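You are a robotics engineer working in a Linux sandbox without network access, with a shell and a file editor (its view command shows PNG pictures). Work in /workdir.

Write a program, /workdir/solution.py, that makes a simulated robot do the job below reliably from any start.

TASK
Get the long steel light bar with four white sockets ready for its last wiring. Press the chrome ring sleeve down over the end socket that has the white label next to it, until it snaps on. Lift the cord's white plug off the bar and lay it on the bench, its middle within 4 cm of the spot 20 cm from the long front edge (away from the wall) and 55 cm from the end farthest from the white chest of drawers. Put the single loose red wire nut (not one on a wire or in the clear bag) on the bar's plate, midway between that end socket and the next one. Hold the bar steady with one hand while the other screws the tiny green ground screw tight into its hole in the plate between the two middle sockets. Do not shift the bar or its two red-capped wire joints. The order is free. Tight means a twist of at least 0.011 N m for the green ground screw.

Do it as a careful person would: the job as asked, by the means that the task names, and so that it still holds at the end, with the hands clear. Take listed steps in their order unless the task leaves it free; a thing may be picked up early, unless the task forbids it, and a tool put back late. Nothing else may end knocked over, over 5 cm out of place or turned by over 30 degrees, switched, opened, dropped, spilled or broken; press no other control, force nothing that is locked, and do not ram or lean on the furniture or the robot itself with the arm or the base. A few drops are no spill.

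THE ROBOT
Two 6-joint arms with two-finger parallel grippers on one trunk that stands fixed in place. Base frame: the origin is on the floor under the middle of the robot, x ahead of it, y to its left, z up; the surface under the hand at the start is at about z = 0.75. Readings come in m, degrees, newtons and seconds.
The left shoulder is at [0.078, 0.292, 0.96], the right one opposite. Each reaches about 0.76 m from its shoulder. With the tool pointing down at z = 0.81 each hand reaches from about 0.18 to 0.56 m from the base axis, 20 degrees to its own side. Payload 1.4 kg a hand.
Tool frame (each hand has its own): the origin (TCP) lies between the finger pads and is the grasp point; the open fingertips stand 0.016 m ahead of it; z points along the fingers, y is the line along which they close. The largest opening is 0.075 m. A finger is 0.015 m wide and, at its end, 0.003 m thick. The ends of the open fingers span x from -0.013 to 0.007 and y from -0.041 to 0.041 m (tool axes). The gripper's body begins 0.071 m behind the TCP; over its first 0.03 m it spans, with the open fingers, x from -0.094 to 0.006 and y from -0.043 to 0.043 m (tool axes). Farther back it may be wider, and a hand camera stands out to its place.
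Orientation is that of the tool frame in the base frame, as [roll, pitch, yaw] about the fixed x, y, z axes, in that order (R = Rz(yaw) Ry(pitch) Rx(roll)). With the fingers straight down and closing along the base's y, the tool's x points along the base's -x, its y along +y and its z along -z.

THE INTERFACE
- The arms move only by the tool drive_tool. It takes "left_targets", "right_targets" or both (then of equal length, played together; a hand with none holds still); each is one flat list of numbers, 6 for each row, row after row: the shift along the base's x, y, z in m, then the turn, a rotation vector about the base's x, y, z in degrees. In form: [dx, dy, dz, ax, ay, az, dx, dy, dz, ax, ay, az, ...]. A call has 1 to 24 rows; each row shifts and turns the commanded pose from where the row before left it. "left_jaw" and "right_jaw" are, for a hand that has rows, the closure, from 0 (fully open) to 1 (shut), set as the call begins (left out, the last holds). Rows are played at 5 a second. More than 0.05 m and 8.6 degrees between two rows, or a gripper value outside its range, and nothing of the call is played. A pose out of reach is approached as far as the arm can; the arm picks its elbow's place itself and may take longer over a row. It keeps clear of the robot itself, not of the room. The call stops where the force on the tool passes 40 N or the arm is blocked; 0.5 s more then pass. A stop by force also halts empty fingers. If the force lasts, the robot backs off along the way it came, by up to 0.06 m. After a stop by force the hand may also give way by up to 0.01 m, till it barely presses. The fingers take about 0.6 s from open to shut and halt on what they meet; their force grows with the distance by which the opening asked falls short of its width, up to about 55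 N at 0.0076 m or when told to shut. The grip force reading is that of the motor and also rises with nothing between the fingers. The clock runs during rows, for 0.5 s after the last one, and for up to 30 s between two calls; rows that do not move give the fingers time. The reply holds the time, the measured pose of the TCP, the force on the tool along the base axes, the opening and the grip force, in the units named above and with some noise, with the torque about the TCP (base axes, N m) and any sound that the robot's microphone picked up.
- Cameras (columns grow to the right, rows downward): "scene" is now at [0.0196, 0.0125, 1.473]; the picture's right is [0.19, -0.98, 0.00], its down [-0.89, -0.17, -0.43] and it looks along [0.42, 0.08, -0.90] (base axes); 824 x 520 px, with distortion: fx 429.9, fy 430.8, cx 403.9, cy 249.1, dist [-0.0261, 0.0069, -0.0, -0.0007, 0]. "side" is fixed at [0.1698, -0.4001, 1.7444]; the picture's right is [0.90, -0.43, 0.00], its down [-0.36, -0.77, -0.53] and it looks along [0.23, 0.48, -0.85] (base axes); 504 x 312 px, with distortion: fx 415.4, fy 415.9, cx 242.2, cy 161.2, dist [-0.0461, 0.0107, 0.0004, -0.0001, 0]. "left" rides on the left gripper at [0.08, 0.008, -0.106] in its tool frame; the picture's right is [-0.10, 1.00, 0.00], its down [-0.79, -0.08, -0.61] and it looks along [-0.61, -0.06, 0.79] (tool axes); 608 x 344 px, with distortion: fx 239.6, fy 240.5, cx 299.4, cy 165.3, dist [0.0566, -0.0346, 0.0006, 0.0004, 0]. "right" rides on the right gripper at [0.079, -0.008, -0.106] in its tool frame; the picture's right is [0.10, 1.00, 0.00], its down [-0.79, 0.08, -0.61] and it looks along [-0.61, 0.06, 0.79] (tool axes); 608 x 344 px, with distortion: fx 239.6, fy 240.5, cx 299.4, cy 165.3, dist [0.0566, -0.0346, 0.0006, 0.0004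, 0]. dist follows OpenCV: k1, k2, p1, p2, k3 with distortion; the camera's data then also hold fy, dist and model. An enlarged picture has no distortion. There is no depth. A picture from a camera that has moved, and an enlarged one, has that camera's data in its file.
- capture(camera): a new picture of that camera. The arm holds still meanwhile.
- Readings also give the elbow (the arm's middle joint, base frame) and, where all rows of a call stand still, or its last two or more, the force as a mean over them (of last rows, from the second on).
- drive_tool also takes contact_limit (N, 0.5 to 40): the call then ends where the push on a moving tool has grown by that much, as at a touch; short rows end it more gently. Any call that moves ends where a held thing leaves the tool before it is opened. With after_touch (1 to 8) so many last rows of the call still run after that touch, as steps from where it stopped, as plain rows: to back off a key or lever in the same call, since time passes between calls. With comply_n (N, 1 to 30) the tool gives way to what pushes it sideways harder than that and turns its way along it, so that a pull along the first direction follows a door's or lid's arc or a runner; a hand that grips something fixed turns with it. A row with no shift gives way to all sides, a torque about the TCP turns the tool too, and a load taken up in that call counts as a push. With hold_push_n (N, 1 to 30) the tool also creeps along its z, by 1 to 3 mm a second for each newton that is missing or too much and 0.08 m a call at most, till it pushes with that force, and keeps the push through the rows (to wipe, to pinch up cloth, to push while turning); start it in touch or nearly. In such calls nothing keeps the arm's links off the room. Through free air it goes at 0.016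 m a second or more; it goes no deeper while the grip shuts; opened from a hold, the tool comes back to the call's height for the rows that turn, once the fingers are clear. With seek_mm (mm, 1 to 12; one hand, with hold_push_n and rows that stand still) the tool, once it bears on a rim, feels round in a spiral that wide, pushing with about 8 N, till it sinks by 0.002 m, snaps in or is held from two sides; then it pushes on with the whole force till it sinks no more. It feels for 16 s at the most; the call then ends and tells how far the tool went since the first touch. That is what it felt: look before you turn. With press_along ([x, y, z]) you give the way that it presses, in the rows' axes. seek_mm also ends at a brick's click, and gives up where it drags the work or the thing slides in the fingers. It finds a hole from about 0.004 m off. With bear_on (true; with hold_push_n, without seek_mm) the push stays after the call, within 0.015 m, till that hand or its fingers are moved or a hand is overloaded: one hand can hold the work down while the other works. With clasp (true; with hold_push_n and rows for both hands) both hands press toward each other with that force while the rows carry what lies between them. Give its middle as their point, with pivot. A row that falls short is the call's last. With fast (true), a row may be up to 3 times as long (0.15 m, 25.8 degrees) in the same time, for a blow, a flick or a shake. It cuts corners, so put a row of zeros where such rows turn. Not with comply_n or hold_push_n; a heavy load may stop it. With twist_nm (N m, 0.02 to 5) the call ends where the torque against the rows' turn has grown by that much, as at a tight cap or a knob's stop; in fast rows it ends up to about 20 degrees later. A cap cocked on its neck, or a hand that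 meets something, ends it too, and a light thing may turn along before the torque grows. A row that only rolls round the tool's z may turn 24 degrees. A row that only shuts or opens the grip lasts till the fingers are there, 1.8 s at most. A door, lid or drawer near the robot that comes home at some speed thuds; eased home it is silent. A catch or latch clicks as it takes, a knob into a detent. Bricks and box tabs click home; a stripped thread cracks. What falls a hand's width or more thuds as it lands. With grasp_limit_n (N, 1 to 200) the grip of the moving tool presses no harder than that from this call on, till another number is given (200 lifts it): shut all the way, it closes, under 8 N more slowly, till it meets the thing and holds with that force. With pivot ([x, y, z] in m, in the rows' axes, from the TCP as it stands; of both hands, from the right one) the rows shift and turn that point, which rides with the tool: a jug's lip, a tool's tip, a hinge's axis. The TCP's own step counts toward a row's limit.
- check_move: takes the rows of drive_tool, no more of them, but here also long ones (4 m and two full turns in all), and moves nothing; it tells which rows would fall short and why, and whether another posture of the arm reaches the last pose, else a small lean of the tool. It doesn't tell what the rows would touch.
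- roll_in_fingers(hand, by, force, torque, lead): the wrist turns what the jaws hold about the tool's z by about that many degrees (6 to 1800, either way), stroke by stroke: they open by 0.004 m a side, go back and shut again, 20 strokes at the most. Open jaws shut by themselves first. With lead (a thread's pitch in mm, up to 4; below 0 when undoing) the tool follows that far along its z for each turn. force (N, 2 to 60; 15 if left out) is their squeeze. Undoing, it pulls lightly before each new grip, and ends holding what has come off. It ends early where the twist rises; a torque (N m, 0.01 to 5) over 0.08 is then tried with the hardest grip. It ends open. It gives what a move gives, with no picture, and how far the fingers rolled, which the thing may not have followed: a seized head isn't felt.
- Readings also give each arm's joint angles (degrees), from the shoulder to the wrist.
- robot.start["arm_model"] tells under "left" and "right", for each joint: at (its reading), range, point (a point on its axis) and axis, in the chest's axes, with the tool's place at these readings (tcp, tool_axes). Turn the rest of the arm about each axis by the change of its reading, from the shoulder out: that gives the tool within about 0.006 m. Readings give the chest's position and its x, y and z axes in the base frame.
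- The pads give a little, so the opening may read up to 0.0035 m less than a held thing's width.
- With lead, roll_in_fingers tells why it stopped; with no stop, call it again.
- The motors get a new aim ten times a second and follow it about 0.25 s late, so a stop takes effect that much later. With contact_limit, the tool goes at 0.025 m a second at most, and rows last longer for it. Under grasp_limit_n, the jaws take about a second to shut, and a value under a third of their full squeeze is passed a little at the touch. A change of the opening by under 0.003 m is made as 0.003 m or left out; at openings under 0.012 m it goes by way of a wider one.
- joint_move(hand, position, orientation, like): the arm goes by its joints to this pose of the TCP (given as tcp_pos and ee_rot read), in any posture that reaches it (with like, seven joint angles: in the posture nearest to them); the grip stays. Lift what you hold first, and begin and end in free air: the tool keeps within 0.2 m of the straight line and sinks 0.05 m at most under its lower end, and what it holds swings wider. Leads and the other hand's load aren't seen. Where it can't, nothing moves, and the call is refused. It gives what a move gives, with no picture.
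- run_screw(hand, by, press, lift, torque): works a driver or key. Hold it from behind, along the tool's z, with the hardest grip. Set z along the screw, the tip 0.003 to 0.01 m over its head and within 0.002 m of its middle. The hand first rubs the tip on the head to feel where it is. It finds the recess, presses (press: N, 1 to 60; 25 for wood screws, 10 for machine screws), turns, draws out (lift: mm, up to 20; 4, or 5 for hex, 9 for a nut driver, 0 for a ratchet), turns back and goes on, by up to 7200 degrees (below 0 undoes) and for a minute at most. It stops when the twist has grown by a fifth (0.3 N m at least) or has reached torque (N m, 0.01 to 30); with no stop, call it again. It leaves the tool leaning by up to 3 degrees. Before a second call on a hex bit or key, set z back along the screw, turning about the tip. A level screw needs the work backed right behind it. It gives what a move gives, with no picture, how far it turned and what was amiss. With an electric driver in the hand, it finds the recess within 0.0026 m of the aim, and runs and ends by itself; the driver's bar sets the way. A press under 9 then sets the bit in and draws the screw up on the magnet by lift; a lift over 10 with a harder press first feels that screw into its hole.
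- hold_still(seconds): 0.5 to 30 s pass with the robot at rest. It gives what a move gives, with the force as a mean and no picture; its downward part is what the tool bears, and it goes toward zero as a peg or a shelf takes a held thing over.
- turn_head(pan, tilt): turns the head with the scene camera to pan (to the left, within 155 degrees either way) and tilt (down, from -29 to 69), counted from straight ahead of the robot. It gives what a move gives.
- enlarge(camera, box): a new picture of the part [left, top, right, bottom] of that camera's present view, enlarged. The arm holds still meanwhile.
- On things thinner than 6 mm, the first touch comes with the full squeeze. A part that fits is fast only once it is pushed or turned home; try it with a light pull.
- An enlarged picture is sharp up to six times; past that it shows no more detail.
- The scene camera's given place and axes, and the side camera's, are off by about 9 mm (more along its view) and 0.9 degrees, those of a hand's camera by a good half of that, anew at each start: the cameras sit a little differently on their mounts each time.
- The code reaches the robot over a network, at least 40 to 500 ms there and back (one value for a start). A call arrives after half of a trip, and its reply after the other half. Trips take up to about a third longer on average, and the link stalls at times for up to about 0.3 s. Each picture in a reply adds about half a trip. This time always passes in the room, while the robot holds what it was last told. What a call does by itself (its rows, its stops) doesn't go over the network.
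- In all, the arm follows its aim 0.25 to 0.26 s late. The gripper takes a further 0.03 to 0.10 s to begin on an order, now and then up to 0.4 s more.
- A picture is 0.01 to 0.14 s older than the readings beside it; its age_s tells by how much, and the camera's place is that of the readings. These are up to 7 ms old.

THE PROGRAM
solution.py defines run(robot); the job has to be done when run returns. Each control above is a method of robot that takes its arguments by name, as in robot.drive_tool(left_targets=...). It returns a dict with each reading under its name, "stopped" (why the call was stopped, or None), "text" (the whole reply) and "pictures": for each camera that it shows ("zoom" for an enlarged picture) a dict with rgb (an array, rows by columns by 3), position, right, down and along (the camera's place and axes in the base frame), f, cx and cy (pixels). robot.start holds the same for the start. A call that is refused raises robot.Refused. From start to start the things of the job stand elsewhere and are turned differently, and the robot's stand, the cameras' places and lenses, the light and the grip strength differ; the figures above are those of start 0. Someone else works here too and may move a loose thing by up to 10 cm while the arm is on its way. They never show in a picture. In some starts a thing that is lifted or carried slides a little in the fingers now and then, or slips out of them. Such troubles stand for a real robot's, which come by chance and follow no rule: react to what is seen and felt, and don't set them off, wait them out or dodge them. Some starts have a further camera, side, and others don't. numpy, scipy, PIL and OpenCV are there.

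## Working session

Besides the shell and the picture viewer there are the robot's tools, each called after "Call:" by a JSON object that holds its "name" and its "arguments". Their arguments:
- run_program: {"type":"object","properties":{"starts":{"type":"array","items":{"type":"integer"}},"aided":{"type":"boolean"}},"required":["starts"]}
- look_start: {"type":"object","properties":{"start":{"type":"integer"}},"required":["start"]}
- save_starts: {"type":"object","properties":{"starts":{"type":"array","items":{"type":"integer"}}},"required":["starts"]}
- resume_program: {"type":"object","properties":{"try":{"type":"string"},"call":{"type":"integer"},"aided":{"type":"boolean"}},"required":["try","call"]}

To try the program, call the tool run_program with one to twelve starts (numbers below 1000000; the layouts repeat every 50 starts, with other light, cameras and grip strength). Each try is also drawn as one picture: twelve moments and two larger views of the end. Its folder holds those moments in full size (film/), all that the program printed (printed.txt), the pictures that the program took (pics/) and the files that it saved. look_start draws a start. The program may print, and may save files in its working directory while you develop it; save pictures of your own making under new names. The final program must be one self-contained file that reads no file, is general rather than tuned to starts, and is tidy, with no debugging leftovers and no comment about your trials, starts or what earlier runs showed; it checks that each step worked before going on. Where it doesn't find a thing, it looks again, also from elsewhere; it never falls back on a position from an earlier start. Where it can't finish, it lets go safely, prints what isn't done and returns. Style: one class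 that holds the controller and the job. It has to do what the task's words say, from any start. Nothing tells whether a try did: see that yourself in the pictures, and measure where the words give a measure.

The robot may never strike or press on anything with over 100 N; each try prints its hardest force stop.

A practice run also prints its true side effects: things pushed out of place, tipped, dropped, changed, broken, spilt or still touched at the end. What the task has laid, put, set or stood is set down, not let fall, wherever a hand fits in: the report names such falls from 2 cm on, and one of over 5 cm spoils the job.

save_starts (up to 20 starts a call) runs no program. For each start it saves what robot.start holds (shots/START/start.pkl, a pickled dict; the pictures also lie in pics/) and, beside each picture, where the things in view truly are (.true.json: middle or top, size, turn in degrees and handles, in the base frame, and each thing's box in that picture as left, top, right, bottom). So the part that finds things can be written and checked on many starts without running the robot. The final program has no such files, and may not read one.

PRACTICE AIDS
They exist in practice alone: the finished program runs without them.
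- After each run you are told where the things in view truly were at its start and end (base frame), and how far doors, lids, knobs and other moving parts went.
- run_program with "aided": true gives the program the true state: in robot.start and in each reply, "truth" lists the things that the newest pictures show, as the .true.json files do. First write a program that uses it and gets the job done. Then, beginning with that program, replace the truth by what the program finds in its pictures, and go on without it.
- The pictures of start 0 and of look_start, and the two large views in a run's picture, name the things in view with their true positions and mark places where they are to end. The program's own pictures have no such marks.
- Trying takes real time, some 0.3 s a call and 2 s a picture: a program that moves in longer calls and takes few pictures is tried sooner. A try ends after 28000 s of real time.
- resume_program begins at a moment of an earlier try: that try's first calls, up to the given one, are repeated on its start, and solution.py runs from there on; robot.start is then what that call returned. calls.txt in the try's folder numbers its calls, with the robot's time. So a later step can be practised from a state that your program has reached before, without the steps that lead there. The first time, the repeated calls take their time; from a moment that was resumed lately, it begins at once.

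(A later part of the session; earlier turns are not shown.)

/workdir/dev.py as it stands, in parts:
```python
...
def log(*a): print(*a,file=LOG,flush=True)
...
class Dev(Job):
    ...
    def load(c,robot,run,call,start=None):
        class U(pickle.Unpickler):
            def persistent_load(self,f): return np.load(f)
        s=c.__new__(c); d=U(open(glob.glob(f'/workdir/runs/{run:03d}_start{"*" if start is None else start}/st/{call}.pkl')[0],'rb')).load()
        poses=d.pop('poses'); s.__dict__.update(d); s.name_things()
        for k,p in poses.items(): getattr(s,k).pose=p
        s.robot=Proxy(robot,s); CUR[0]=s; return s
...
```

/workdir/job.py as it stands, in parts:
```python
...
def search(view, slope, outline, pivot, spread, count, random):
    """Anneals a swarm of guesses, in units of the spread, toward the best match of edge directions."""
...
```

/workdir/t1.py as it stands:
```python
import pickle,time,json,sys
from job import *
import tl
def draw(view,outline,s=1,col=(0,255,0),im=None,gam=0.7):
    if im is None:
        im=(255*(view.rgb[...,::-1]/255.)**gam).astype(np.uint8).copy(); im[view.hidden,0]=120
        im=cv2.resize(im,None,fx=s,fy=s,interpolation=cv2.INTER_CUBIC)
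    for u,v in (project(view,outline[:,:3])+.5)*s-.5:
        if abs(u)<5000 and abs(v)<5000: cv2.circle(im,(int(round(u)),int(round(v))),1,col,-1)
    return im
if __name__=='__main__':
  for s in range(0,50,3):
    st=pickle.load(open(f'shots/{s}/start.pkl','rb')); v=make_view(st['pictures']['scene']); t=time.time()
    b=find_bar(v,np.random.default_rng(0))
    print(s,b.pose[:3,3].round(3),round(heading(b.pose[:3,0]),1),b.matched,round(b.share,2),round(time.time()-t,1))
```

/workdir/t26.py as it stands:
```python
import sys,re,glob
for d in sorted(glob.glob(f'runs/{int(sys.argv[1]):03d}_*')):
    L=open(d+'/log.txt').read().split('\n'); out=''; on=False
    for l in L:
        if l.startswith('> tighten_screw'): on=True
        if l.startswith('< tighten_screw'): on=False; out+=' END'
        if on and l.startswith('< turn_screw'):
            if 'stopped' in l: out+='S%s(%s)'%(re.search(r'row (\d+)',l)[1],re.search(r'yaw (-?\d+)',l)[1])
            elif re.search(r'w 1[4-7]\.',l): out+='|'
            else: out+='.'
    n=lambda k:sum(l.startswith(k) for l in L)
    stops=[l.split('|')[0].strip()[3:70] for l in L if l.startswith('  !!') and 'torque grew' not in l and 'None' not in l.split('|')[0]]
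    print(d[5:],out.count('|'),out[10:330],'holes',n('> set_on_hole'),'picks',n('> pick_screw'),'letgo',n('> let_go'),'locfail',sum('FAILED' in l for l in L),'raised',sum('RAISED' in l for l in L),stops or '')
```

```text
truly, at the start (base frame, m): fourth lampholder middle [0.529, -0.147, 0.767], turned to 0.0 degrees (shut -2.0, open 2.0); extension cord plug middle [0.506, -0.038, 0.76], turned -121.0 degrees; bench top top [0.46, -0.11, 0.75], turned -90.0 degrees; spare wire nut middle [0.382, -0.165, 0.762], turned -19.0 degrees; light bar last gap top [0.514, -0.076, 0.752], turned -84.0 degrees; vanity light bar middle [0.507, 0.069, 0.76], turned -84.0 degrees; wire nut middle [0.428, 0.068, 0.757], turned -127.0 degrees; wire nut middle [0.418, 0.044, 0.757], turned -152.0 degrees; black wire splice middle [0.437, 0.062, 0.757], turned -127.0 degrees; white wire splice middle [0.423, 0.035, 0.757], turned -152.0 degrees; reset button middle [0.48, -0.684, 0.792], slid to -0.0 (shut 0.0, open 0.003); second lampholder middle [0.499, 0.142, 0.767], turned to 0.0 degrees (shut -2.0, open 2.0); neutral cord tail middle [0.431, -0.015, 0.753]; live cord tail middle [0.447, 0.001, 0.753]; white lead middle [0.494, 0.016, 0.78]; black lead middle [0.501, 0.012, 0.784]
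truly, at the end (base frame, m): fourth lampholder middle [0.527, -0.146, 0.767], turned to -0.0 degrees (shut -2.0, open 2.0); extension cord plug middle [0.308, 0.191, 0.758], turned 151.0 degrees; bench top top [0.46, -0.11, 0.75], turned -90.0 degrees; spare wire nut middle [0.514, -0.075, 0.764], turned -18.0 degrees; light bar last gap top [0.51, -0.075, 0.752], turned -83.0 degrees; vanity light bar middle [0.501, 0.069, 0.76], turned -83.0 degrees; globe bulb middle [0.473, 0.451, 0.791], turned -92.0 degrees; blister pack lid middle [0.509, 0.421, 0.812], turned -2.0 degrees; globe bulb middle [0.509, 0.391, 0.791], turned 88.0 degrees; bulb blister pack middle [0.509, 0.421, 0.771], turned -2.0 degrees; first lampholder middle [0.475, 0.285, 0.767], turned to -0.0 degrees (shut -2.0, open 2.0); plug-in lampholder middle [0.49, -0.645, 0.803], turned -90.0 degrees; outlet tester middle [0.578, -0.441, 0.763], turned -107.0 degrees; battery cap middle [0.574, -0.527, 0.759], turned 99.0 degrees; voltage pen middle [0.585, -0.6, 0.759], turned 99.0 degrees; power block switch middle [0.49, -0.742, 0.794], turned to -12.0 degrees (shut -12.0, open 12.0)
truly, parts that move: fourth lampholder turns from -2 (shut) to 2 (open) degrees: 0 at the start, 0 to 0 on the way, -0 at the end; reset button slides from 0 (shut) to 3 (open) mm: -0 at the start, -0 to -0 on the way, -0 at the end; second lampholder turns from -2 (shut) to 2 (open) degrees: 0 at the start, 0 to 0 on the way, -0 at the end; power block switch turns from -12 (shut) to 12 (open) degrees: -12 at the start, -12 to -12 on the way, -12 at the end; first lampholder turns from -2 (shut) to 2 (open) degrees: 0 at the start, 0 to 0 on the way, -0 at the end; third lampholder turns from -2 (shut) to 2 (open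) degrees: 0 at the start, 0 to 0 on the way, -0 at the end
< lay_plug @5-42 False 199s
< lay_plug @42-74 False 101s
< lay_plug @74-81 True 20s
< screw_in @104-637 RAISED Slipped('the left hand has lost its hold')
< screw_in @643-988 RAISED Slipped("the left hand's grip has missed")
< screw_in @993-1129 True 294s
< drive_screw @81-1135 True 2750s
< press_sleeve @1135-1193 True 109s
< place_nut @1193-1224 False 56s
< place_nut @1224-1232 True 13s
robot time 2648.8 calls 1232

start 229: the program ran to its end; ended at 2177 s after 1267 calls; force stops 0; side effects: ground screw tipped; picture: runs/049_start229/film.png
truly, at the start (base frame, m): fourth lampholder middle [0.529, -0.147, 0.767], turned to 0.0 degrees (shut -2.0, open 2.0); extension cord plug middle [0.506, -0.038, 0.76], turned -121.0 degrees; bench top top [0.46, -0.11, 0.75], turned -90.0 degrees; spare wire nut middle [0.349, -0.078, 0.762], turned 110.0 degrees; light bar last gap top [0.514, -0.076, 0.752], turned -84.0 degrees; vanity light bar middle [0.507, 0.069, 0.76], turned -84.0 degrees; wire nut middle [0.428, 0.068, 0.757], turned -127.0 degrees; wire nut middle [0.418, 0.044, 0.757], turned -152.0 degrees; second lampholder middle [0.499, 0.142, 0.767], turned to 0.0 degrees (shut -2.0, open 2.0); neutral cord tail middle [0.431, -0.015, 0.753]; live cord tail middle [0.447, 0.001, 0.753]; white lead middle [0.494, 0.016, 0.78]; black lead middle [0.501, 0.012, 0.784]; split cord end middle [0.438, -0.062, 0.752], turned -90.0 degrees; extension cord middle [0.442, -0.062, 0.754]; first lampholder middle [0.485, 0.286, 0.767], turned to 0.0 degrees (shut -2.0, open 2.0)
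truly, at the end (base frame, m): fourth lampholder middle [0.529, -0.146, 0.767], turned to 0.0 degrees (shut -2.0, open 2.0); extension cord plug middle [0.307, 0.195, 0.758], turned 148.0 degrees; bench top top [0.46, -0.11, 0.75], turned -90.0 degrees; spare wire nut middle [0.52, -0.075, 0.764], turned 93.0 degrees; light bar last gap top [0.514, -0.075, 0.752], turned -84.0 degrees; vanity light bar middle [0.507, 0.07, 0.76], turned -84.0 degrees; globe bulb middle [0.473, 0.451, 0.791], turned -92.0 degrees; blister pack lid middle [0.509, 0.421, 0.812], turned -2.0 degrees; globe bulb middle [0.509, 0.391, 0.791], turned 88.0 degrees; bulb blister pack middle [0.509, 0.421, 0.771], turned -2.0 degrees; first lampholder middle [0.485, 0.287, 0.767], turned to 0.0 degrees (shut -2.0, open 2.0); plug-in lampholder middle [0.49, -0.645, 0.803], turned -90.0 degrees; outlet tester middle [0.578, -0.441, 0.763], turned -107.0 degrees; battery cap middle [0.574, -0.527, 0.759], turned 99.0 degrees; voltage pen middle [0.585, -0.6, 0.759], turned 99.0 degrees; desk lamp swivel middle [0.676, 0.502, 1.062], turned to 1.6 degrees (shut -60.0, open 60.0)
truly, parts that move: fourth lampholder turns from -2 (shut) to 2 (open) degrees: 0 at the start, 0 to 0 on the way, 0 at the end; second lampholder turns from -2 (shut) to 2 (open) degrees: 0 at the start, 0 to 0 on the way, 0 at the end; first lampholder turns from -2 (shut) to 2 (open) degrees: 0 at the start, 0 to 0 on the way, 0 at the end; reset button slides from 0 (shut) to 3 (open) mm: -0 at the start, -0 to -0 on the way, -0 at the end; third lampholder turns from -2 (shut) to 2 (open) degrees: 0 at the start, 0 to 0 on the way, 0 at the end; desk lamp swivel turns from -60 (shut) to 60 (open) degrees: 1.6 at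 the start, 1.6 to 1.6 on the way, 1.6 at the end
< lay_plug @5-40 False 184s
< lay_plug @40-72 False 94s
< lay_plug @72-80 True 21s
< screw_in @99-1016 RAISED Slipped('the left hand has lost its hold')
< screw_in @1021-1037 RAISED Slipped("the screw isn't standing between the fingers")
< screw_in @1044-1060 RAISED Slipped("the screw isn't standing between the fingers")
< drive_screw @80-1067 RAISED Failed("the screw isn't standing between the fingers")
< screw_in @1091-1105 RAISED Slipped("the screw isn't standing between the fingers")
< screw_in @1112-1127 RAISED Slipped("the screw isn't standing between the fingers")
< screw_in @1134-1149 RAISED Slipped("the screw isn't standing between the fingers")
< drive_screw @1073-1156 RAISED Failed("the screw isn't standing between the fingers")
The ground screw isn't screwed tight: the screw isn't standing between the fingers.
< press_sleeve @1162-1221 True 90s
< place_nut @1221-1258 False 58s
< place_nut @1258-1267 True 13s
robot time 2176.9 calls 1267

start 330: the program ran to its end; ended at 1635 s after 697 calls; force stops 0; side effects: none; picture: runs/049_start330/film.png
truly, at the start (base frame, m): fourth lampholder middle [0.529, -0.097, 0.767], turned to 0.0 degrees (shut -2.0, open 2.0); extension cord plug middle [0.506, 0.012, 0.76], turned -121.0 degrees; bench top top [0.46, -0.06, 0.75], turned -90.0 degrees; spare wire nut middle [0.291, -0.072, 0.762], turned 157.0 degrees; light bar last gap top [0.514, -0.026, 0.752], turned -84.0 degrees; vanity light bar middle [0.507, 0.119, 0.76], turned -84.0 degrees; wire nut middle [0.428, 0.118, 0.757], turned -127.0 degrees; wire nut middle [0.418, 0.094, 0.757], turned -152.0 degrees; white wire splice middle [0.423, 0.085, 0.757], turned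 -152.0 degrees; second lampholder middle [0.499, 0.192, 0.767], turned to 0.0 degrees (shut -2.0, open 2.0); white lead middle [0.494, 0.066, 0.78]; black lead middle [0.501, 0.062, 0.784]; live cord tail middle [0.447, 0.051, 0.753]; neutral cord tail middle [0.431, 0.035, 0.753]; first lampholder middle [0.485, 0.336, 0.767], turned to 0.0 degrees (shut -2.0, open 2.0); third lampholder middle [0.514, 0.047, 0.767], turned to 0.0 degrees (shut -2.0, open 2.0)
truly, at the end (base frame, m): fourth lampholder middle [0.529, -0.098, 0.767], turned to 0.0 degrees (shut -2.0, open 2.0); extension cord plug middle [0.301, 0.246, 0.758], turned 158.0 degrees; bench top top [0.46, -0.06, 0.75], turned -90.0 degrees; spare wire nut middle [0.52, -0.026, 0.764], turned 144.0 degrees; light bar last gap top [0.514, -0.026, 0.752], turned -84.0 degrees; vanity light bar middle [0.507, 0.119, 0.76], turned -84.0 degrees; globe bulb middle [0.473, 0.501, 0.791], turned -92.0 degrees; blister pack lid middle [0.509, 0.471, 0.812], turned -2.0 degrees; globe bulb middle [0.509, 0.441, 0.791], turned 88.0 degrees; bulb blister pack middle [0.509, 0.471, 0.771], turned -2.0 degrees; first lampholder middle [0.486, 0.335, 0.767], turned to -0.0 degrees (shut -2.0, open 2.0); plug-in lampholder middle [0.49, -0.595, 0.803], turned -90.0 degrees; battery cap middle [0.574, -0.477, 0.759], turned 99.0 degrees; outlet tester middle [0.578, -0.391, 0.763], turned -107.0 degrees; voltage pen middle [0.585, -0.55, 0.759], turned 99.0 degrees; second lampholder middle [0.5, 0.191, 0.767], turned to -0.0 degrees (shut -2.0, open 2.0)
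truly, parts that move: fourth lampholder turns from -2 (shut) to 2 (open) degrees: 0 at the start, 0 to 0 on the way, 0 at the end; second lampholder turns from -2 (shut) to 2 (open) degrees: 0 at the start, 0 to 0 on the way, -0 at the end; first lampholder turns from -2 (shut) to 2 (open) degrees: 0 at the start, 0 to 0 on the way, -0 at the end; third lampholder turns from -2 (shut) to 2 (open) degrees: 0 at the start, 0 to 0 on the way, -0 at the end; reset button slides from 0 (shut) to 3 (open) mm: -0 at the start, -0 to -0 on the way, -0 at the end
< lay_plug @5-37 False 121s
< lay_plug @37-71 False 118s
< lay_plug @71-78 True 25s
< screw_in @94-581 True 1552s
< drive_screw @78-587 True 1594s
< press_sleeve @587-652 True 106s
< place_nut @652-689 False 77s
< place_nut @689-697 True 9s
robot time 1634.2 calls 697

start 432: the program ran to its end; ended at 1008 s after 501 calls; force stops 0; side effects: none; picture: runs/049_start432/film.png
truly, at the start (base frame, m): fourth lampholder middle [0.529, -0.147, 0.767], turned to 0.0 degrees (shut -2.0, open 2.0); extension cord plug middle [0.506, -0.038, 0.76], turned -121.0 degrees; bench top top [0.46, -0.11, 0.75], turned -90.0 degrees; spare wire nut middle [0.378, -0.081, 0.762], turned 43.0 degrees; light bar last gap top [0.514, -0.076, 0.752], turned -84.0 degrees; vanity light bar middle [0.507, 0.069, 0.76], turned -84.0 degrees; wire nut middle [0.428, 0.068, 0.757], turned -127.0 degrees; wire nut middle [0.418, 0.044, 0.757], turned -152.0 degrees; second lampholder middle [0.499, 0.142, 0.767], turned to 0.0 degrees (shut -2.0, open 2.0); white wire splice middle [0.423, 0.035, 0.757], turned -152.0 degrees; plug-in lampholder middle [0.49, -0.645, 0.803], turned -90.0 degrees; white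 lead middle [0.494, 0.016, 0.78]; black lead middle [0.501, 0.012, 0.784]; first lampholder middle [0.485, 0.286, 0.767], turned to 0.0 degrees (shut -2.0, open 2.0); live cord tail middle [0.447, 0.001, 0.753]; neutral cord tail middle [0.431, -0.015, 0.753]
truly, at the end (base frame, m): fourth lampholder middle [0.531, -0.147, 0.767], turned to -0.0 degrees (shut -2.0, open 2.0); extension cord plug middle [0.307, 0.197, 0.758], turned 150.0 degrees; bench top top [0.46, -0.11, 0.75], turned -90.0 degrees; spare wire nut middle [0.521, -0.076, 0.764], turned 35.0 degrees; light bar last gap top [0.515, -0.076, 0.752], turned -84.0 degrees; vanity light bar middle [0.508, 0.069, 0.76], turned -84.0 degrees; globe bulb middle [0.473, 0.451, 0.791], turned -92.0 degrees; blister pack lid middle [0.509, 0.421, 0.812], turned -2.0 degrees; globe bulb middle [0.509, 0.391, 0.791], turned 88.0 degrees; bulb blister pack middle [0.509, 0.421, 0.771], turned -2.0 degrees; first lampholder middle [0.486, 0.285, 0.767], turned to 0.0 degrees (shut -2.0, open 2.0); outlet tester middle [0.578, -0.441, 0.763], turned -107.0 degrees; battery cap middle [0.574, -0.527, 0.759], turned 99.0 degrees; voltage pen middle [0.585, -0.6, 0.759], turned 99.0 degrees; power block switch middle [0.49, -0.742, 0.794], turned to -12.0 degrees (shut -12.0, open 12.0); desk lamp swivel middle [0.676, 0.502, 1.062], turned to 1.1 degrees (shut -60.0, open 60.0)
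truly, parts that move: fourth lampholder turns from -2 (shut) to 2 (open) degrees: 0 at the start, 0 to 0 on the way, -0 at the end; second lampholder turns from -2 (shut) to 2 (open) degrees: 0 at the start, 0 to 0 on the way, 0 at the end; first lampholder turns from -2 (shut) to 2 (open) degrees: 0 at the start, 0 to 0 on the way, 0 at the end; reset button slides from 0 (shut) to 3 (open) mm: -0 at the start, -0 to -0 on the way, -0 at the end; power block switch turns from -12 (shut) to 12 (open) degrees: -12 at the start, -12 to -12 on the way, -12 at the end; third lampholder turns from -2 (shut) to 2 (open) degrees: 0 at the start, 0 to 0 on the way, 0 at the end; desk lamp swivel turns from -60 (shut) to 60 (open) degrees: 1.1 at the start, 1.1 to 1.1 on the way, 1.1 at the end
< lay_plug @5-38 False 180s
< lay_plug @38-71 False 98s
< lay_plug @71-79 True 22s
< screw_in @96-390 True 939s
< drive_screw @79-396 True 980s
< press_sleeve @396-463 True 128s
< place_nut @463-494 False 63s
< place_nut @494-501 True 14s
robot time 1007.9 calls 501

start 533: the program ran to its end; ended at 2046 s after 1031 calls; force stops 0; side effects: none; picture: runs/049_start533/film.png
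truly, at the start (base frame, m): fourth lampholder middle [0.529, -0.147, 0.767], turned to 0.0 degrees (shut -2.0, open 2.0); extension cord plug middle [0.506, -0.038, 0.76], turned -121.0 degrees; bench top top [0.46, -0.11, 0.75], turned -90.0 degrees; spare wire nut middle [0.381, -0.134, 0.762], turned 31.0 degrees; light bar last gap top [0.514, -0.076, 0.752], turned -84.0 degrees; vanity light bar middle [0.507, 0.069, 0.76], turned -84.0 degrees; wire nut middle [0.428, 0.068, 0.757], turned -127.0 degrees; wire nut middle [0.418, 0.044, 0.757], turned -152.0 degrees; black wire splice middle [0.437, 0.062, 0.757], turned -127.0 degrees; white wire splice middle [0.423, 0.035, 0.757], turned -152.0 degrees; second lampholder middle [0.499, 0.142, 0.767], turned to 0.0 degrees (shut -2.0, open 2.0); neutral cord tail middle [0.431, -0.015, 0.753]; live cord tail middle [0.447, 0.001, 0.753]; white lead middle [0.494, 0.016, 0.78]; black lead middle [0.501, 0.012, 0.784]; plug-in lampholder middle [0.49, -0.645, 0.803], turned -90.0 degrees
truly, at the end (base frame, m): fourth lampholder middle [0.529, -0.147, 0.767], turned to -0.0 degrees (shut -2.0, open 2.0); extension cord plug middle [0.307, 0.196, 0.758], turned 149.0 degrees; bench top top [0.46, -0.11, 0.75], turned -90.0 degrees; spare wire nut middle [0.517, -0.076, 0.764], turned 29.0 degrees; light bar last gap top [0.512, -0.076, 0.752], turned -83.0 degrees; vanity light bar middle [0.502, 0.069, 0.76], turned -83.0 degrees; globe bulb middle [0.473, 0.451, 0.791], turned -92.0 degrees; blister pack lid middle [0.509, 0.421, 0.812], turned -2.0 degrees; globe bulb middle [0.509, 0.391, 0.791], turned 88.0 degrees; bulb blister pack middle [0.509, 0.421, 0.771], turned -2.0 degrees; first lampholder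 middle [0.476, 0.285, 0.767], turned to -0.0 degrees (shut -2.0, open 2.0); plug-in lampholder middle [0.49, -0.645, 0.803], turned -90.0 degrees; outlet tester middle [0.578, -0.441, 0.763], turned -107.0 degrees; battery cap middle [0.574, -0.527, 0.759], turned 99.0 degrees; voltage pen middle [0.585, -0.6, 0.759], turned 99.0 degrees; power block switch middle [0.49, -0.742, 0.794], turned to -12.0 degrees (shut -12.0, open 12.0)
truly, parts that move: fourth lampholder turns from -2 (shut) to 2 (open) degrees: 0 at the start, 0 to 0 on the way, -0 at the end; second lampholder turns from -2 (shut) to 2 (open) degrees: 0 at the start, 0 to 0 on the way, -0 at the end; reset button slides from 0 (shut) to 3 (open) mm: -0 at the start, -0 to -0 on the way, -0 at the end; test button slides from 0 (shut) to 3 (open) mm: -0 at the start, -0 to -0 on the way, -0 at the end; first lampholder turns from -2 (shut) to 2 (open) degrees: 0 at the start, 0 to 0 on the way, -0 at the end; power block switch turns from -12 (shut) to 12 (open) degrees: -12 at the start, -12 to -12 on the way, -12 at the end; third lampholder turns from -2 (shut) to 2 (open) degrees: 0 at the start, 0 to 0 on the way, -0 at the end
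< lay_plug @5-37 False 142s
< lay_plug @37-65 RAISED Slipped('the left hand has lost its hold')
< lay_plug @70-99 False 106s
< lay_plug @99-107 True 18s
< screw_in @126-722 RAISED Slipped('the left hand has lost its hold')
< screw_in @728-917 True 347s
< drive_screw @107-923 True 1987s
< press_sleeve @923-985 True 96s
< place_nut @985-1023 False 55s
< place_nut @1023-1031 True 12s
robot time 2045.1 calls 1031

start 635: the program ran to its end; ended at 2060 s after 998 calls; force stops 0; side effects: none; picture: runs/049_start635/film.png
truly, at the start (base frame, m): fourth lampholder middle [0.529, -0.147, 0.767], turned to 0.0 degrees (shut -2.0, open 2.0); extension cord plug middle [0.506, -0.038, 0.76], turned -121.0 degrees; bench top top [0.46, -0.11, 0.75], turned -90.0 degrees; spare wire nut middle [0.376, -0.112, 0.762], turned -13.0 degrees; light bar last gap top [0.514, -0.076, 0.752], turned -84.0 degrees; vanity light bar middle [0.507, 0.069, 0.76], turned -84.0 degrees; wire nut middle [0.428, 0.068, 0.757], turned -127.0 degrees; wire nut middle [0.418, 0.044, 0.757], turned -152.0 degrees; second lampholder middle [0.499, 0.142, 0.767], turned to 0.0 degrees (shut -2.0, open 2.0); white lead middle [0.494, 0.016, 0.78]; neutral cord tail middle [0.431, -0.015, 0.753]; live cord tail middle [0.447, 0.001, 0.753]; black lead middle [0.501, 0.012, 0.784]; first lampholder middle [0.485, 0.286, 0.767], turned to 0.0 degrees (shut -2.0, open 2.0); third lampholder middle [0.514, -0.003, 0.767], turned to 0.0 degrees (shut -2.0, open 2.0); split cord end middle [0.438, -0.062, 0.752], turned -90.0 degrees
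truly, at the end (base frame, m): fourth lampholder middle [0.528, -0.147, 0.767], turned to -0.0 degrees (shut -2.0, open 2.0); extension cord plug middle [0.307, 0.194, 0.758], turned 149.0 degrees; bench top top [0.46, -0.11, 0.75], turned -90.0 degrees; spare wire nut middle [0.52, -0.074, 0.764], turned -19.0 degrees; light bar last gap top [0.512, -0.076, 0.752], turned -83.0 degrees; vanity light bar middle [0.502, 0.069, 0.76], turned -83.0 degrees; globe bulb middle [0.473, 0.451, 0.791], turned -92.0 degrees; blister pack lid middle [0.509, 0.421, 0.812], turned -2.0 degrees; globe bulb middle [0.509, 0.391, 0.791], turned 88.0 degrees; bulb blister pack middle [0.509, 0.421, 0.771], turned -2.0 degrees; first lampholder middle [0.476, 0.284, 0.767], turned to 0.0 degrees (shut -2.0, open 2.0); plug-in lampholder middle [0.49, -0.645, 0.803], turned -90.0 degrees; outlet tester middle [0.578, -0.441, 0.763], turned -107.0 degrees; battery cap middle [0.574, -0.527, 0.759], turned 99.0 degrees; second lampholder middle [0.493, 0.141, 0.767], turned to 0.0 degrees (shut -2.0, open 2.0); voltage pen middle [0.585, -0.6, 0.759], turned 99.0 degrees
truly, parts that move: fourth lampholder turns from -2 (shut) to 2 (open) degrees: 0 at the start, 0 to 0 on the way, -0 at the end; second lampholder turns from -2 (shut) to 2 (open) degrees: 0 at the start, 0 to 0 on the way, 0 at the end; first lampholder turns from -2 (shut) to 2 (open) degrees: 0 at the start, 0 to 0 on the way, 0 at the end; third lampholder turns from -2 (shut) to 2 (open) degrees: 0 at the start, 0 to 0 on the way, 0 at the end; desk lamp arm turns from 0 (shut) to 40 (open) degrees: -0 at the start, -0 to -0 on the way, -0 at the end; desk lamp swivel turns from -60 (shut) to 60 (open) degrees: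 0 at the start, 0 to 0 on the way, 0 at the end; power block switch turns from -12 (shut) to 12 (open) degrees: -12 at the start, -12 to -12 on the way, -12 at the end
< lay_plug @5-36 False 118s
< lay_plug @36-74 False 123s
< lay_plug @74-83 True 28s
< screw_in @99-676 RAISED Failed("the screw doesn't come tight")
< screw_in @685-891 True 424s
< drive_screw @83-897 True 2127s
< press_sleeve @897-953 True 94s
< place_nut @953-989 False 56s
< place_nut @989-998 True 12s
robot time 2059.1 calls 998

start 736: the program ran to its end; ended at 1218 s after 495 calls; force stops 0; side effects: none; picture: runs/049_start736/film.png
truly, at the start (base frame, m): fourth lampholder middle [0.529, -0.147, 0.767], turned to 0.0 degrees (shut -2.0, open 2.0); extension cord plug middle [0.506, -0.038, 0.76], turned -121.0 degrees; bench top top [0.46, -0.11, 0.75], turned -90.0 degrees; spare wire nut middle [0.368, -0.159, 0.762], turned -68.0 degrees; light bar last gap top [0.514, -0.076, 0.752], turned -84.0 degrees; vanity light bar middle [0.507, 0.069, 0.76], turned -84.0 degrees; wire nut middle [0.418, 0.044, 0.757], turned -152.0 degrees; wire nut middle [0.428, 0.068, 0.757], turned -127.0 degrees; plug-in lampholder middle [0.49, -0.645, 0.803], turned -90.0 degrees; neutral cord tail middle [0.431, -0.015, 0.753]; live cord tail middle [0.447, 0.001, 0.753]; white lead middle [0.494, 0.016, 0.78]; black lead middle [0.501, 0.012, 0.784]; second lampholder middle [0.499, 0.142, 0.767], turned to 0.0 degrees (shut -2.0, open 2.0); split cord end middle [0.438, -0.062, 0.752], turned -90.0 degrees; extension cord middle [0.442, -0.062, 0.754]
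truly, at the end (base frame, m): fourth lampholder middle [0.528, -0.147, 0.767], turned to -0.1 degrees (shut -2.0, open 2.0); extension cord plug middle [0.306, 0.194, 0.758], turned 151.0 degrees; bench top top [0.46, -0.11, 0.75], turned -90.0 degrees; spare wire nut middle [0.52, -0.074, 0.764], turned -68.0 degrees; light bar last gap top [0.514, -0.076, 0.752], turned -85.0 degrees; vanity light bar middle [0.508, 0.069, 0.76], turned -85.0 degrees; globe bulb middle [0.473, 0.451, 0.791], turned -92.0 degrees; blister pack lid middle [0.509, 0.421, 0.812], turned -2.0 degrees; globe bulb middle [0.509, 0.391, 0.791], turned 88.0 degrees; bulb blister pack middle [0.509, 0.421, 0.771], turned -2.0 degrees; first lampholder middle [0.488, 0.286, 0.767], turned to -0.0 degrees (shut -2.0, open 2.0); outlet tester middle [0.578, -0.441, 0.763], turned -107.0 degrees; battery cap middle [0.574, -0.527, 0.759], turned 99.0 degrees; voltage pen middle [0.585, -0.6, 0.759], turned 99.0 degrees; desk lamp swivel middle [0.676, 0.502, 1.062], turned to 0.8 degrees (shut -60.0, open 60.0); desk lamp arm middle [0.657, 0.374, 1.119], turned to -0.0 degrees (shut 0.0, open 40.0)
truly, parts that move: fourth lampholder turns from -2 (shut) to 2 (open) degrees: 0 at the start, -0.1 to 0 on the way, -0.1 at the end; second lampholder turns from -2 (shut) to 2 (open) degrees: 0 at the start, 0 to 0 on the way, -0 at the end; power block switch turns from -12 (shut) to 12 (open) degrees: -12 at the start, -12 to -12 on the way, -12 at the end; first lampholder turns from -2 (shut) to 2 (open) degrees: 0 at the start, 0 to 0 on the way, -0 at the end; third lampholder turns from -2 (shut) to 2 (open) degrees: 0 at the start, 0 to 0 on the way, -0 at the end; desk lamp arm turns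 from 0 (shut) to 40 (open) degrees: -0 at the start, -0 to -0 on the way, -0 at the end; desk lamp swivel turns from -60 (shut) to 60 (open) degrees: 0.8 at the start, 0.8 to 0.8 on the way, 0.8 at the end
< lay_plug @5-37 False 154s
< lay_plug @37-70 False 97s
< lay_plug @70-78 True 25s
< screw_in @94-382 True 1010s
< drive_screw @78-388 True 1065s
< press_sleeve @388-449 True 151s
< place_nut @449-487 False 92s
< place_nut @487-495 True 12s
robot time 1217.2 calls 495

start 837: the program ran to its end; ended at 1071 s after 541 calls; force stops 0; side effects: none; picture: runs/049_start837/film.png
truly, at the start (base frame, m): fourth lampholder middle [0.529, -0.197, 0.767], turned to 0.0 degrees (shut -2.0, open 2.0); extension cord plug middle [0.506, -0.088, 0.76], turned -121.0 degrees; bench top top [0.46, -0.16, 0.75], turned -90.0 degrees; spare wire nut middle [0.312, -0.167, 0.762], turned -79.0 degrees; light bar last gap top [0.514, -0.126, 0.752], turned -84.0 degrees; vanity light bar middle [0.507, 0.019, 0.76], turned -84.0 degrees; wire nut middle [0.428, 0.018, 0.757], turned -127.0 degrees; wire nut middle [0.418, -0.006, 0.757], turned -152.0 degrees; second lampholder middle [0.499, 0.092, 0.767], turned to 0.0 degrees (shut -2.0, open 2.0); live cord tail middle [0.447, -0.049, 0.753]; neutral cord tail middle [0.431, -0.065, 0.753]; white lead middle [0.494, -0.034, 0.78]; black lead middle [0.501, -0.038, 0.784]; third lampholder middle [0.514, -0.053, 0.767], turned to 0.0 degrees (shut -2.0, open 2.0); split cord end middle [0.438, -0.112, 0.752], turned -90.0 degrees; extension cord middle [0.442, -0.112, 0.754]
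truly, at the end (base frame, m): fourth lampholder middle [0.529, -0.197, 0.767], turned to 0.0 degrees (shut -2.0, open 2.0); extension cord plug middle [0.307, 0.146, 0.758], turned 140.0 degrees; bench top top [0.46, -0.16, 0.75], turned -90.0 degrees; spare wire nut middle [0.519, -0.127, 0.764], turned -91.0 degrees; light bar last gap top [0.514, -0.126, 0.752], turned -84.0 degrees; vanity light bar middle [0.508, 0.019, 0.76], turned -84.0 degrees; globe bulb middle [0.473, 0.401, 0.791], turned -92.0 degrees; blister pack lid middle [0.509, 0.371, 0.812], turned -2.0 degrees; globe bulb middle [0.509, 0.341, 0.791], turned 88.0 degrees; bulb blister pack middle [0.509, 0.371, 0.771], turned -2.0 degrees; first lampholder middle [0.487, 0.236, 0.767], turned to 0.0 degrees (shut -2.0, open 2.0); outlet tester middle [0.578, -0.491, 0.763], turned -107.0 degrees; chrome socket sleeve middle [0.529, -0.197, 0.783], turned -78.0 degrees; battery cap middle [0.574, -0.577, 0.759], turned 99.0 degrees; desk lamp swivel middle [0.676, 0.452, 1.062], turned to 0.6 degrees (shut -60.0, open 60.0); desk lamp arm middle [0.656, 0.324, 1.119], turned to -0.0 degrees (shut 0.0, open 40.0)
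truly, parts that move: fourth lampholder turns from -2 (shut) to 2 (open) degrees: 0 at the start, 0 to 0 on the way, 0 at the end; second lampholder turns from -2 (shut) to 2 (open) degrees: 0 at the start, 0 to 0 on the way, 0 at the end; third lampholder turns from -2 (shut) to 2 (open) degrees: 0 at the start, 0 to 0 on the way, 0 at the end; first lampholder turns from -2 (shut) to 2 (open) degrees: 0 at the start, 0 to 0 on the way, 0 at the end; desk lamp swivel turns from -60 (shut) to 60 (open) degrees: 0 at the start, 0 to 0.6 on the way, 0.6 at the end; desk lamp arm turns from 0 (shut) to 40 (open) degrees: -0 at the start, -0 to -0 on the way, -0 at the end; reset button slides from 0 (shut) to 3 (open) mm: -0 at the start, -0 to -0 on the way, -0 at the end; test button slides from 0 (shut) to 3 (open) mm: -0 at the start, -0 to -0 on the way, -0 at the end
< lay_plug @5-39 False 116s
< lay_plug @39-72 False 100s
< lay_plug @72-80 True 22s
< screw_in @99-427 True 951s
< drive_screw @80-433 True 1004s
< press_sleeve @433-495 True 120s
< place_nut @495-531 False 78s
< place_nut @531-541 True 16s
robot time 1070.5 calls 541

start 938: the program ran to its end; ended at 1021 s after 528 calls; force stops 0; side effects: none; picture: runs/049_start938/film.png
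truly, at the start (base frame, m): fourth lampholder middle [0.529, -0.197, 0.767], turned to 0.0 degrees (shut -2.0, open 2.0); extension cord plug middle [0.506, -0.088, 0.76], turned -121.0 degrees; bench top top [0.46, -0.16, 0.75], turned -90.0 degrees; spare wire nut middle [0.373, -0.157, 0.762], turned 80.0 degrees; light bar last gap top [0.514, -0.126, 0.752], turned -84.0 degrees; vanity light bar middle [0.507, 0.019, 0.76], turned -84.0 degrees; wire nut middle [0.428, 0.018, 0.757], turned -127.0 degrees; wire nut middle [0.418, -0.006, 0.757], turned -152.0 degrees; second lampholder middle [0.499, 0.092, 0.767], turned to 0.0 degrees (shut -2.0, open 2.0); white lead middle [0.494, -0.034, 0.78]; live cord tail middle [0.447, -0.049, 0.753]; black lead middle [0.501, -0.038, 0.784]; neutral cord tail middle [0.431, -0.065, 0.753]; first lampholder middle [0.484, 0.236, 0.767], turned to 0.0 degrees (shut -2.0, open 2.0); third lampholder middle [0.514, -0.053, 0.767], turned to 0.0 degrees (shut -2.0, open 2.0); split cord end middle [0.438, -0.112, 0.752], turned -90.0 degrees
truly, at the end (base frame, m): fourth lampholder middle [0.529, -0.198, 0.767], turned to 0.0 degrees (shut -2.0, open 2.0); extension cord plug middle [0.308, 0.151, 0.758], turned 142.0 degrees; bench top top [0.46, -0.16, 0.75], turned -90.0 degrees; spare wire nut middle [0.518, -0.127, 0.764], turned 85.0 degrees; light bar last gap top [0.514, -0.126, 0.752], turned -84.0 degrees; vanity light bar middle [0.508, 0.019, 0.76], turned -84.0 degrees; globe bulb middle [0.473, 0.401, 0.791], turned -92.0 degrees; blister pack lid middle [0.509, 0.371, 0.812], turned -2.0 degrees; globe bulb middle [0.509, 0.341, 0.791], turned 88.0 degrees; bulb blister pack middle [0.509,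 0.371, 0.771], turned -2.0 degrees; first lampholder middle [0.486, 0.235, 0.767], turned to 0.0 degrees (shut -2.0, open 2.0); outlet tester middle [0.578, -0.491, 0.763], turned -107.0 degrees; chrome socket sleeve middle [0.529, -0.198, 0.783], turned -77.0 degrees; battery cap middle [0.574, -0.577, 0.759], turned 99.0 degrees; desk lamp swivel middle [0.676, 0.452, 1.062], turned to 0.7 degrees (shut -60.0, open 60.0); split cord end middle [0.437, -0.112, 0.752], turned -89.0 degrees
truly, parts that move: fourth lampholder turns from -2 (shut) to 2 (open) degrees: 0 at the start, 0 to 0 on the way, 0 at the end; second lampholder turns from -2 (shut) to 2 (open) degrees: 0 at the start, 0 to 0 on the way, 0 at the end; first lampholder turns from -2 (shut) to 2 (open) degrees: 0 at the start, 0 to 0 on the way, 0 at the end; third lampholder turns from -2 (shut) to 2 (open) degrees: 0 at the start, 0 to 0 on the way, 0 at the end; reset button slides from 0 (shut) to 3 (open) mm: -0 at the start, -0 to -0 on the way, -0 at the end; test button slides from 0 (shut) to 3 (open) mm: -0 at the start, -0 to -0 on the way, -0 at the end; desk lamp swivel turns from -60 (shut) to 60 (open) degrees: 0.7 at the start, 0.7 to 0.7 on the way, 0.7 at the end
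< lay_plug @5-38 False 139s
< lay_plug @38-71 False 86s
< lay_plug @71-79 True 19s
< screw_in @97-412 True 921s
< drive_screw @79-418 True 973s
< press_sleeve @418-482 True 112s
< place_nut @482-519 False 78s
< place_nut @519-528 True 16s
robot time 1020.7 calls 528
```

```bash
cd /workdir; sed -i 's/out\[-60:\]/out[10:330]/' t26.py; python t26.py 49
```

```text
049_start128 38 |.|.|.|.|.|.|S6(97)S3(92)|S7(92).|S7(92).|S7(94)S3(90)|S7(93)S3(81)|S7(91)S3(80)|S7(91)S4(76)|S7(92)S3(80)||S8(87). END|S7(94).|S6(96)S3(90)|S6(96)S3(90)|S6(96)S3(92)|S6(95)S3(90)|S6(95)S3(90)|S7(93)S2(88)|S7(93)S3(89)|S7(93)S3(88)|S8(89).||S7(90)S3(85)|| END|.|S6(95)S3(91)|S3(115)S5(97) END holes 1 picks 3 letgo 3 locfail 0 raised 12 ['call 463 stopped in row 7 (left hand): the held thing left the tool', 'call 486 stopped in row 8 (left hand): the held thing left the tool', 'call 636 stopped in row 3 (left hand): the held thing left the tool', 'call 923 stopped in row 3 (left hand): the held thing left the tool']
049_start14 44 |.|.|.|.|.|.|S8(89)S3(79)|S8(88).|S8(89).|S8(88).|S7(90)S3(85)|S3(116)S6(91)|S7(91)S3(85)|S3(114)S6(90)|S7(89)S3(85)|. END|S9(85).|S7(92)S3(87)|S7(91)S3(84)|S7(91)S3(80)|S7(89).|S7(91)S4(79)|S8(89)S3(85)|S7(91)S3(87)|S8(89)S3(84)|S7(89)S3(86)|S8(88)S3(82)|S8(87)S3(79)|.|S3(116).|.|. END|S7(93)S3(88)|S3(115)S6(91)|S3(11 holes 1 picks 3 letgo 3 locfail 1 raised 10 ['call 392 stopped in row 7 (left hand): the held thing left the tool', 'call 418 stopped in row 8 (left hand): the held thing left the tool', 'call 442 stopped in row 6 (left hand): the held thing left the tool', 'call 738 stopped in row 9 (left hand): the held thing left the tool', 'call 959 stopped in row 9 (left hand): the held thing left the tool']
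049_start15 13 (104)S8(76)|S6(98)S8(67)|S7(95).|S7(93)S3(87)|.|.|S7(92).|S6(102)S6(77)|S3(114)S4(100) END holes 1 picks 1 letgo 7 locfail 0 raised 25 ['call 67 stopped in row 4 (left hand): the arm was blocked (hand on ', 'call 92 stopped in row 4 (left hand): the arm was blocked (hand on ', 'call 120 stopped in row 3 (left hand): the arm was blocked (hand on', 'call 125 stopped in row 5 (left hand): the arm was blocked (hand on', 'call 148 stopped in row 4 (left hand): the arm was blocked (hand on', 'call 170 stopped in row 4 (left hand): the arm was blocked (hand on', 'call 193 stopped in row 3 (left hand): the arm was blocked (hand on']
049_start229 0  holes 6 picks 6 letgo 8 locfail 0 raised 15 ['call 1015 stopped in row 15 (left hand): the held thing left the to']
049_start330 21 |.|.|.|.|.|.|S7(90)S3(80)|S8(89)S3(80)|S8(88)S3(77)|S8(86).|S8(86)S3(75)|S8(87)S3(83)|S8(88)S3(81)|S9(85)S3(82)|S3(116)S7(87)|S3(117)S3(105) END holes 1 picks 1 letgo 1 locfail 0 raised 1 ['call 452 stopped in row 8 (left hand): the held thing left the tool']
049_start432 12 |.|.|.|.|.|.|S3(109)S2(105) END holes 1 picks 1 letgo 1 locfail 0 raised 0 
049_start45 62 |.|.|.|.|.|.|S7(92)S3(89)|S7(92)S3(88)|S3(115)S6(91)|S7(93)S3(91)|S3(115)S6(92)|S3(116)S6(92)|S3(116)S6(92)|S3(115)S6(92)|S7(91)S3(88)|S3(116)S6(91)|S3(115)S6(91)|S8(91)S3(88)|S3(109)S5(90)|S6(94)S3(88)|S3(114)S7(87)|.|S8(86)S2(84)|.|S3(116). END|S7(91).|S8(89)S2(84)|S7(91)S3(87)|S3(115)S6(91)|S3(116)S6(92)|S8(92)S3(89 holes 1 picks 4 letgo 5 locfail 1 raised 15 ['call 769 stopped in row 3 (left hand): the held thing left the tool', 'call 880 stopped in row 7 (left hand): the held thing left the tool', 'call 1081 stopped in row 6 (left hand): the held thing left the too', 'call 1173 stopped in row 4 (left hand): the held thing left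 the too', 'call 1293 stopped in row 1 (left hand): the held thing left the too', 'call 1613 stopped in row 3 (left hand): the held thing left the too', 'call 1651 stopped in row 5 (left hand): the held thing left the too']
049_start533 27 13(66).|S11(77).|S8(91).|S12(71).|S10(76)S3(72)|.|S12(69)S3(63)|S6(95)S2(91)|S7(93)S3(89)|S6(95)S2(92)|S6(94)S3(89)|S7(92).|S7(93)S3(89)|S7(91).|.|.|.|.|.|. END|S6(98)S2(96)|S6(98)S3(95)|S5(101)S3(98) END holes 1 picks 2 letgo 3 locfail 0 raised 5 ['call 64 stopped in row 6 (left hand): the held thing left the tool;', 'call 721 stopped in row 8 (left hand): the held thing left the tool']
049_start635 36 |.|.|.|.|.|.|S6(98).|S6(97)S3(90)|S6(98)S3(93)|S5(99)S3(94)|S6(98)S3(91)|S6(96)S3(91)|S6(97)S4(83)|S6(96).|S6(96)S3(90)|S6(95).|.|.|.|.|.|.|.|.|. END|S6(97).|S6(99).|S6(100)S3(95)|S6(97).|S6(97).|S5(99)S3(97) END holes 1 picks 2 letgo 2 locfail 0 raised 4 ['call 505 stopped in row 8 (left hand): the held thing left the tool', 'call 838 stopped in row 7 (left hand): the held thing left the tool']
049_start736 12 |.|.|.|.|.|.|S3(109)S3(103) END holes 1 picks 1 letgo 1 locfail 0 raised 0 
049_start837 12 |.|.|.|.|.|.|S3(111)S3(104) END holes 1 picks 1 letgo 1 locfail 1 raised 0 
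049_start938 12 |.|.|S12(67).|S12(69).|S12(72).|S11(71).|S3(113)S3(110) END holes 1 picks 1 letgo 1 locfail 0 raised 0 
```

```bash
cd /workdir; cat > t27.py <<'E'
import sys,re
from dev import *
class U(pickle.Unpickler):
    def persistent_load(self,f): return None
run,start,lo,hi=map(int,sys.argv[1:5]); d=f'runs/{run:03d}_start{start}'
for l in open(d+'/log.txt'):
    m=re.match(r'< (turn_screw|grip) @(\d+)-(\d+) (\w+)',l)
    if not m or not lo<=int(m[2])<=hi or re.search(r'w 1[4-7]\.',l): continue
    n=U(open(f'{d}/st/{int(m[2])+1}.pkl','rb')).load(); now=n['now']; t=n['truth'].get('green ground screw',{})
    print(m[2],m[1][:4],m[4][:4],'yaw',re.search(r'yaw (-?\d+)',l)[1],'screw',t.get('yaw'),'w',now['left_width'],'g',now['left_grasp_force'],'T',now['left_wrist_torque'],'F',now['left_ft_force'])
E
python t27.py 48 15 255 375; echo; python t27.py 49 128 330 520
```

```text
259 grip None yaw 120 screw -86.0 w 0.007 g 10.0 T [-0.08, -0.04, -0.06] F [-1.5, 1.3, 2.2]
260 turn None yaw 58 screw -147.0 w 0.007 g 9.8 T [0.11, 0.06, 0.05] F [1.3, -0.9, 3.0]
273 grip None yaw 120 screw -144.0 w 0.007 g 12.1 T [-0.06, 0.02, -0.02] F [-1.4, 2.0, 2.0]
274 turn stop yaw 62 screw 156.0 w 0.007 g 12.3 T [0.01, 0.06, -0.02] F [-0.3, -0.2, 0.7]
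276 turn None yaw 58 screw 153.0 w 0.007 g 12.2 T [0.02, -0.01, 0.08] F [-1.0, -0.1, 0.4]
291 grip None yaw 120 screw 155.0 w 0.007 g 12.8 T [0.02, 0.08, -0.03] F [1.1, -1.2, 3.1]
292 turn stop yaw 71 screw 108.0 w 0.007 g 13.0 T [-0.01, -0.08, -0.01] F [-2.1, 0.7, 0.2]
294 turn None yaw 59 screw 96.0 w 0.007 g 13.3 T [0.03, 0.03, 0.06] F [1.4, -1.5, -0.8]
310 grip None yaw 120 screw 95.0 w 0.0068 g 16.2 T [-0.01, 0.07, -0.02] F [0.2, 0.5, 3.5]
311 turn stop yaw 93 screw 70.0 w 0.0068 g 16.3 T [-0.08, -0.08, -0.03] F [-4.1, 2.8, 0.7]
313 turn None yaw 58 screw 35.0 w 0.0068 g 16.9 T [0.07, 0.05, 0.08] F [2.8, -3.0, 1.4]
329 grip None yaw 120 screw 36.0 w 0.0065 g 20.1 T [-0.02, 0.04, -0.01] F [0.3, -0.5, 2.7]
330 turn stop yaw 92 screw 10.0 w 0.0068 g 20.7 T [-0.02, -0.07, 0.01] F [-0.6, 1.5, 0.3]
332 turn None yaw 58 screw -25.0 w 0.0068 g 20.6 T [0.07, 0.05, 0.07] F [2.9, -1.6, 0.3]
347 grip None yaw 120 screw -24.0 w 0.0068 g 21.0 T [-0.04, 0.08, -0.06] F [0.9, -0.8, 2.3]
348 turn stop yaw 80 screw -62.0 w 0.0068 g 21.3 T [-0.11, -0.04, -0.05] F [-4.6, 3.3, 0.1]
350 turn None yaw 58 screw -84.0 w 0.0068 g 21.3 T [0.08, 0.02, 0.05] F [2.2, -1.5, 1.0]
367 grip None yaw 120 screw -84.0 w 0.0065 g 22.1 T [-0.07, -0.05, 0.0] F [-3.1, 2.5, 2.3]
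368 turn stop yaw 79 screw -123.0 w 0.0068 g 22.3 T [-0.09, -0.01, -0.01] F [-2.5, 0.8, 0.9]
370 turn stop yaw 75 screw -127.0 w 0.0065 g 22.7 T [-0.09, -0.04, -0.01] F [-3.1, 1.3, 0.7]

335 grip None yaw 120 screw 34.0 w 0.0067 g 21.3 T [-0.01, 0.0, -0.01] F [-2.4, 2.5, 2.7]
336 turn None yaw 58 screw -27.0 w 0.0067 g 21.0 T [0.05, 0.01, 0.1] F [-2.5, 0.4, 3.0]
350 grip None yaw 120 screw -26.0 w 0.0067 g 20.1 T [-0.08, 0.01, -0.05] F [-1.3, 0.9, 1.8]
351 turn None yaw 58 screw -86.0 w 0.0067 g 18.9 T [-0.01, 0.03, 0.09] F [0.0, -1.3, 3.7]
364 grip None yaw 119 screw -85.0 w 0.0065 g 46.7 T [-0.03, 0.05, 0.01] F [-1.2, 0.6, 2.4]
365 turn None yaw 58 screw -147.0 w 0.0065 g 46.4 T [0.1, 0.14, 0.1] F [1.4, -1.2, 3.1]
380 grip None yaw 120 screw -147.0 w 0.007 g 9.6 T [0.01, 0.05, 0.0] F [-1.4, 0.5, 2.1]
381 turn None yaw 58 screw 155.0 w 0.007 g 9.9 T [0.09, 0.15, 0.06] F [0.9, -1.4, 3.2]
396 grip None yaw 120 screw 155.0 w 0.0067 g 15.4 T [-0.04, 0.03, -0.04] F [-1.3, 0.7, 3.6]
397 turn None yaw 58 screw 96.0 w 0.0067 g 15.9 T [0.0, -0.01, 0.1] F [-1.9, 0.6, 2.4]
408 grip None yaw 120 screw 96.0 w 0.0067 g 19.4 T [-0.03, 0.13, -0.02] F [0.3, 1.5, 2.7]
409 turn None yaw 58 screw 35.0 w 0.0067 g 19.0 T [0.1, 0.11, 0.06] F [2.6, -0.4, 2.9]
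424 grip None yaw 120 screw 35.0 w 0.0067 g 16.9 T [-0.01, 0.1, -0.04] F [0.5, -0.4, 2.7]
425 turn None yaw 58 screw -25.0 w 0.0067 g 17.4 T [-0.01, 0.03, 0.08] F [-1.0, 0.3, 4.6]
439 grip None yaw 120 screw -25.0 w 0.0065 g 45.1 T [-0.12, 0.0, -0.03] F [-2.2, 2.8, 2.5]
440 turn stop yaw 97 screw -47.0 w 0.0065 g 45.1 T [-0.02, -0.02, 0.02] F [-2.5, 0.4, -1.1]
442 turn stop yaw 92 screw -49.0 w 0.0065 g 46.0 T [-0.01, 0.03, 0.1] F [-3.2, 0.9, 0.2]
459 grip None yaw 120 screw -44.0 w 0.0076 g 16.2 T [-0.11, 0.07, -0.02] F [-0.7, 1.1, 2.9]
460 turn stop yaw 92 screw -46.0 w 0.007 g 12.3 T [0.0, -0.08, 0.01] F [-2.1, 0.5, 0.2]Traceback (most recent call last):
  File "/workdir/t27.py", line 10, in <module>
    print(m[2],m[1][:4],m[4][:4],'yaw',re.search(r'yaw (-?\d+)',l)[1],'screw',t.get('yaw'),'w',now['left_width'],'g',now['left_grasp_force'],'T',now['left_wrist_torque'],'F',now['left_ft_force'])
                                       ~~~~~~~~~~~~~~~~~~~~~~~~~~~^^^
TypeError: 'NoneType' object is not subscriptable
```

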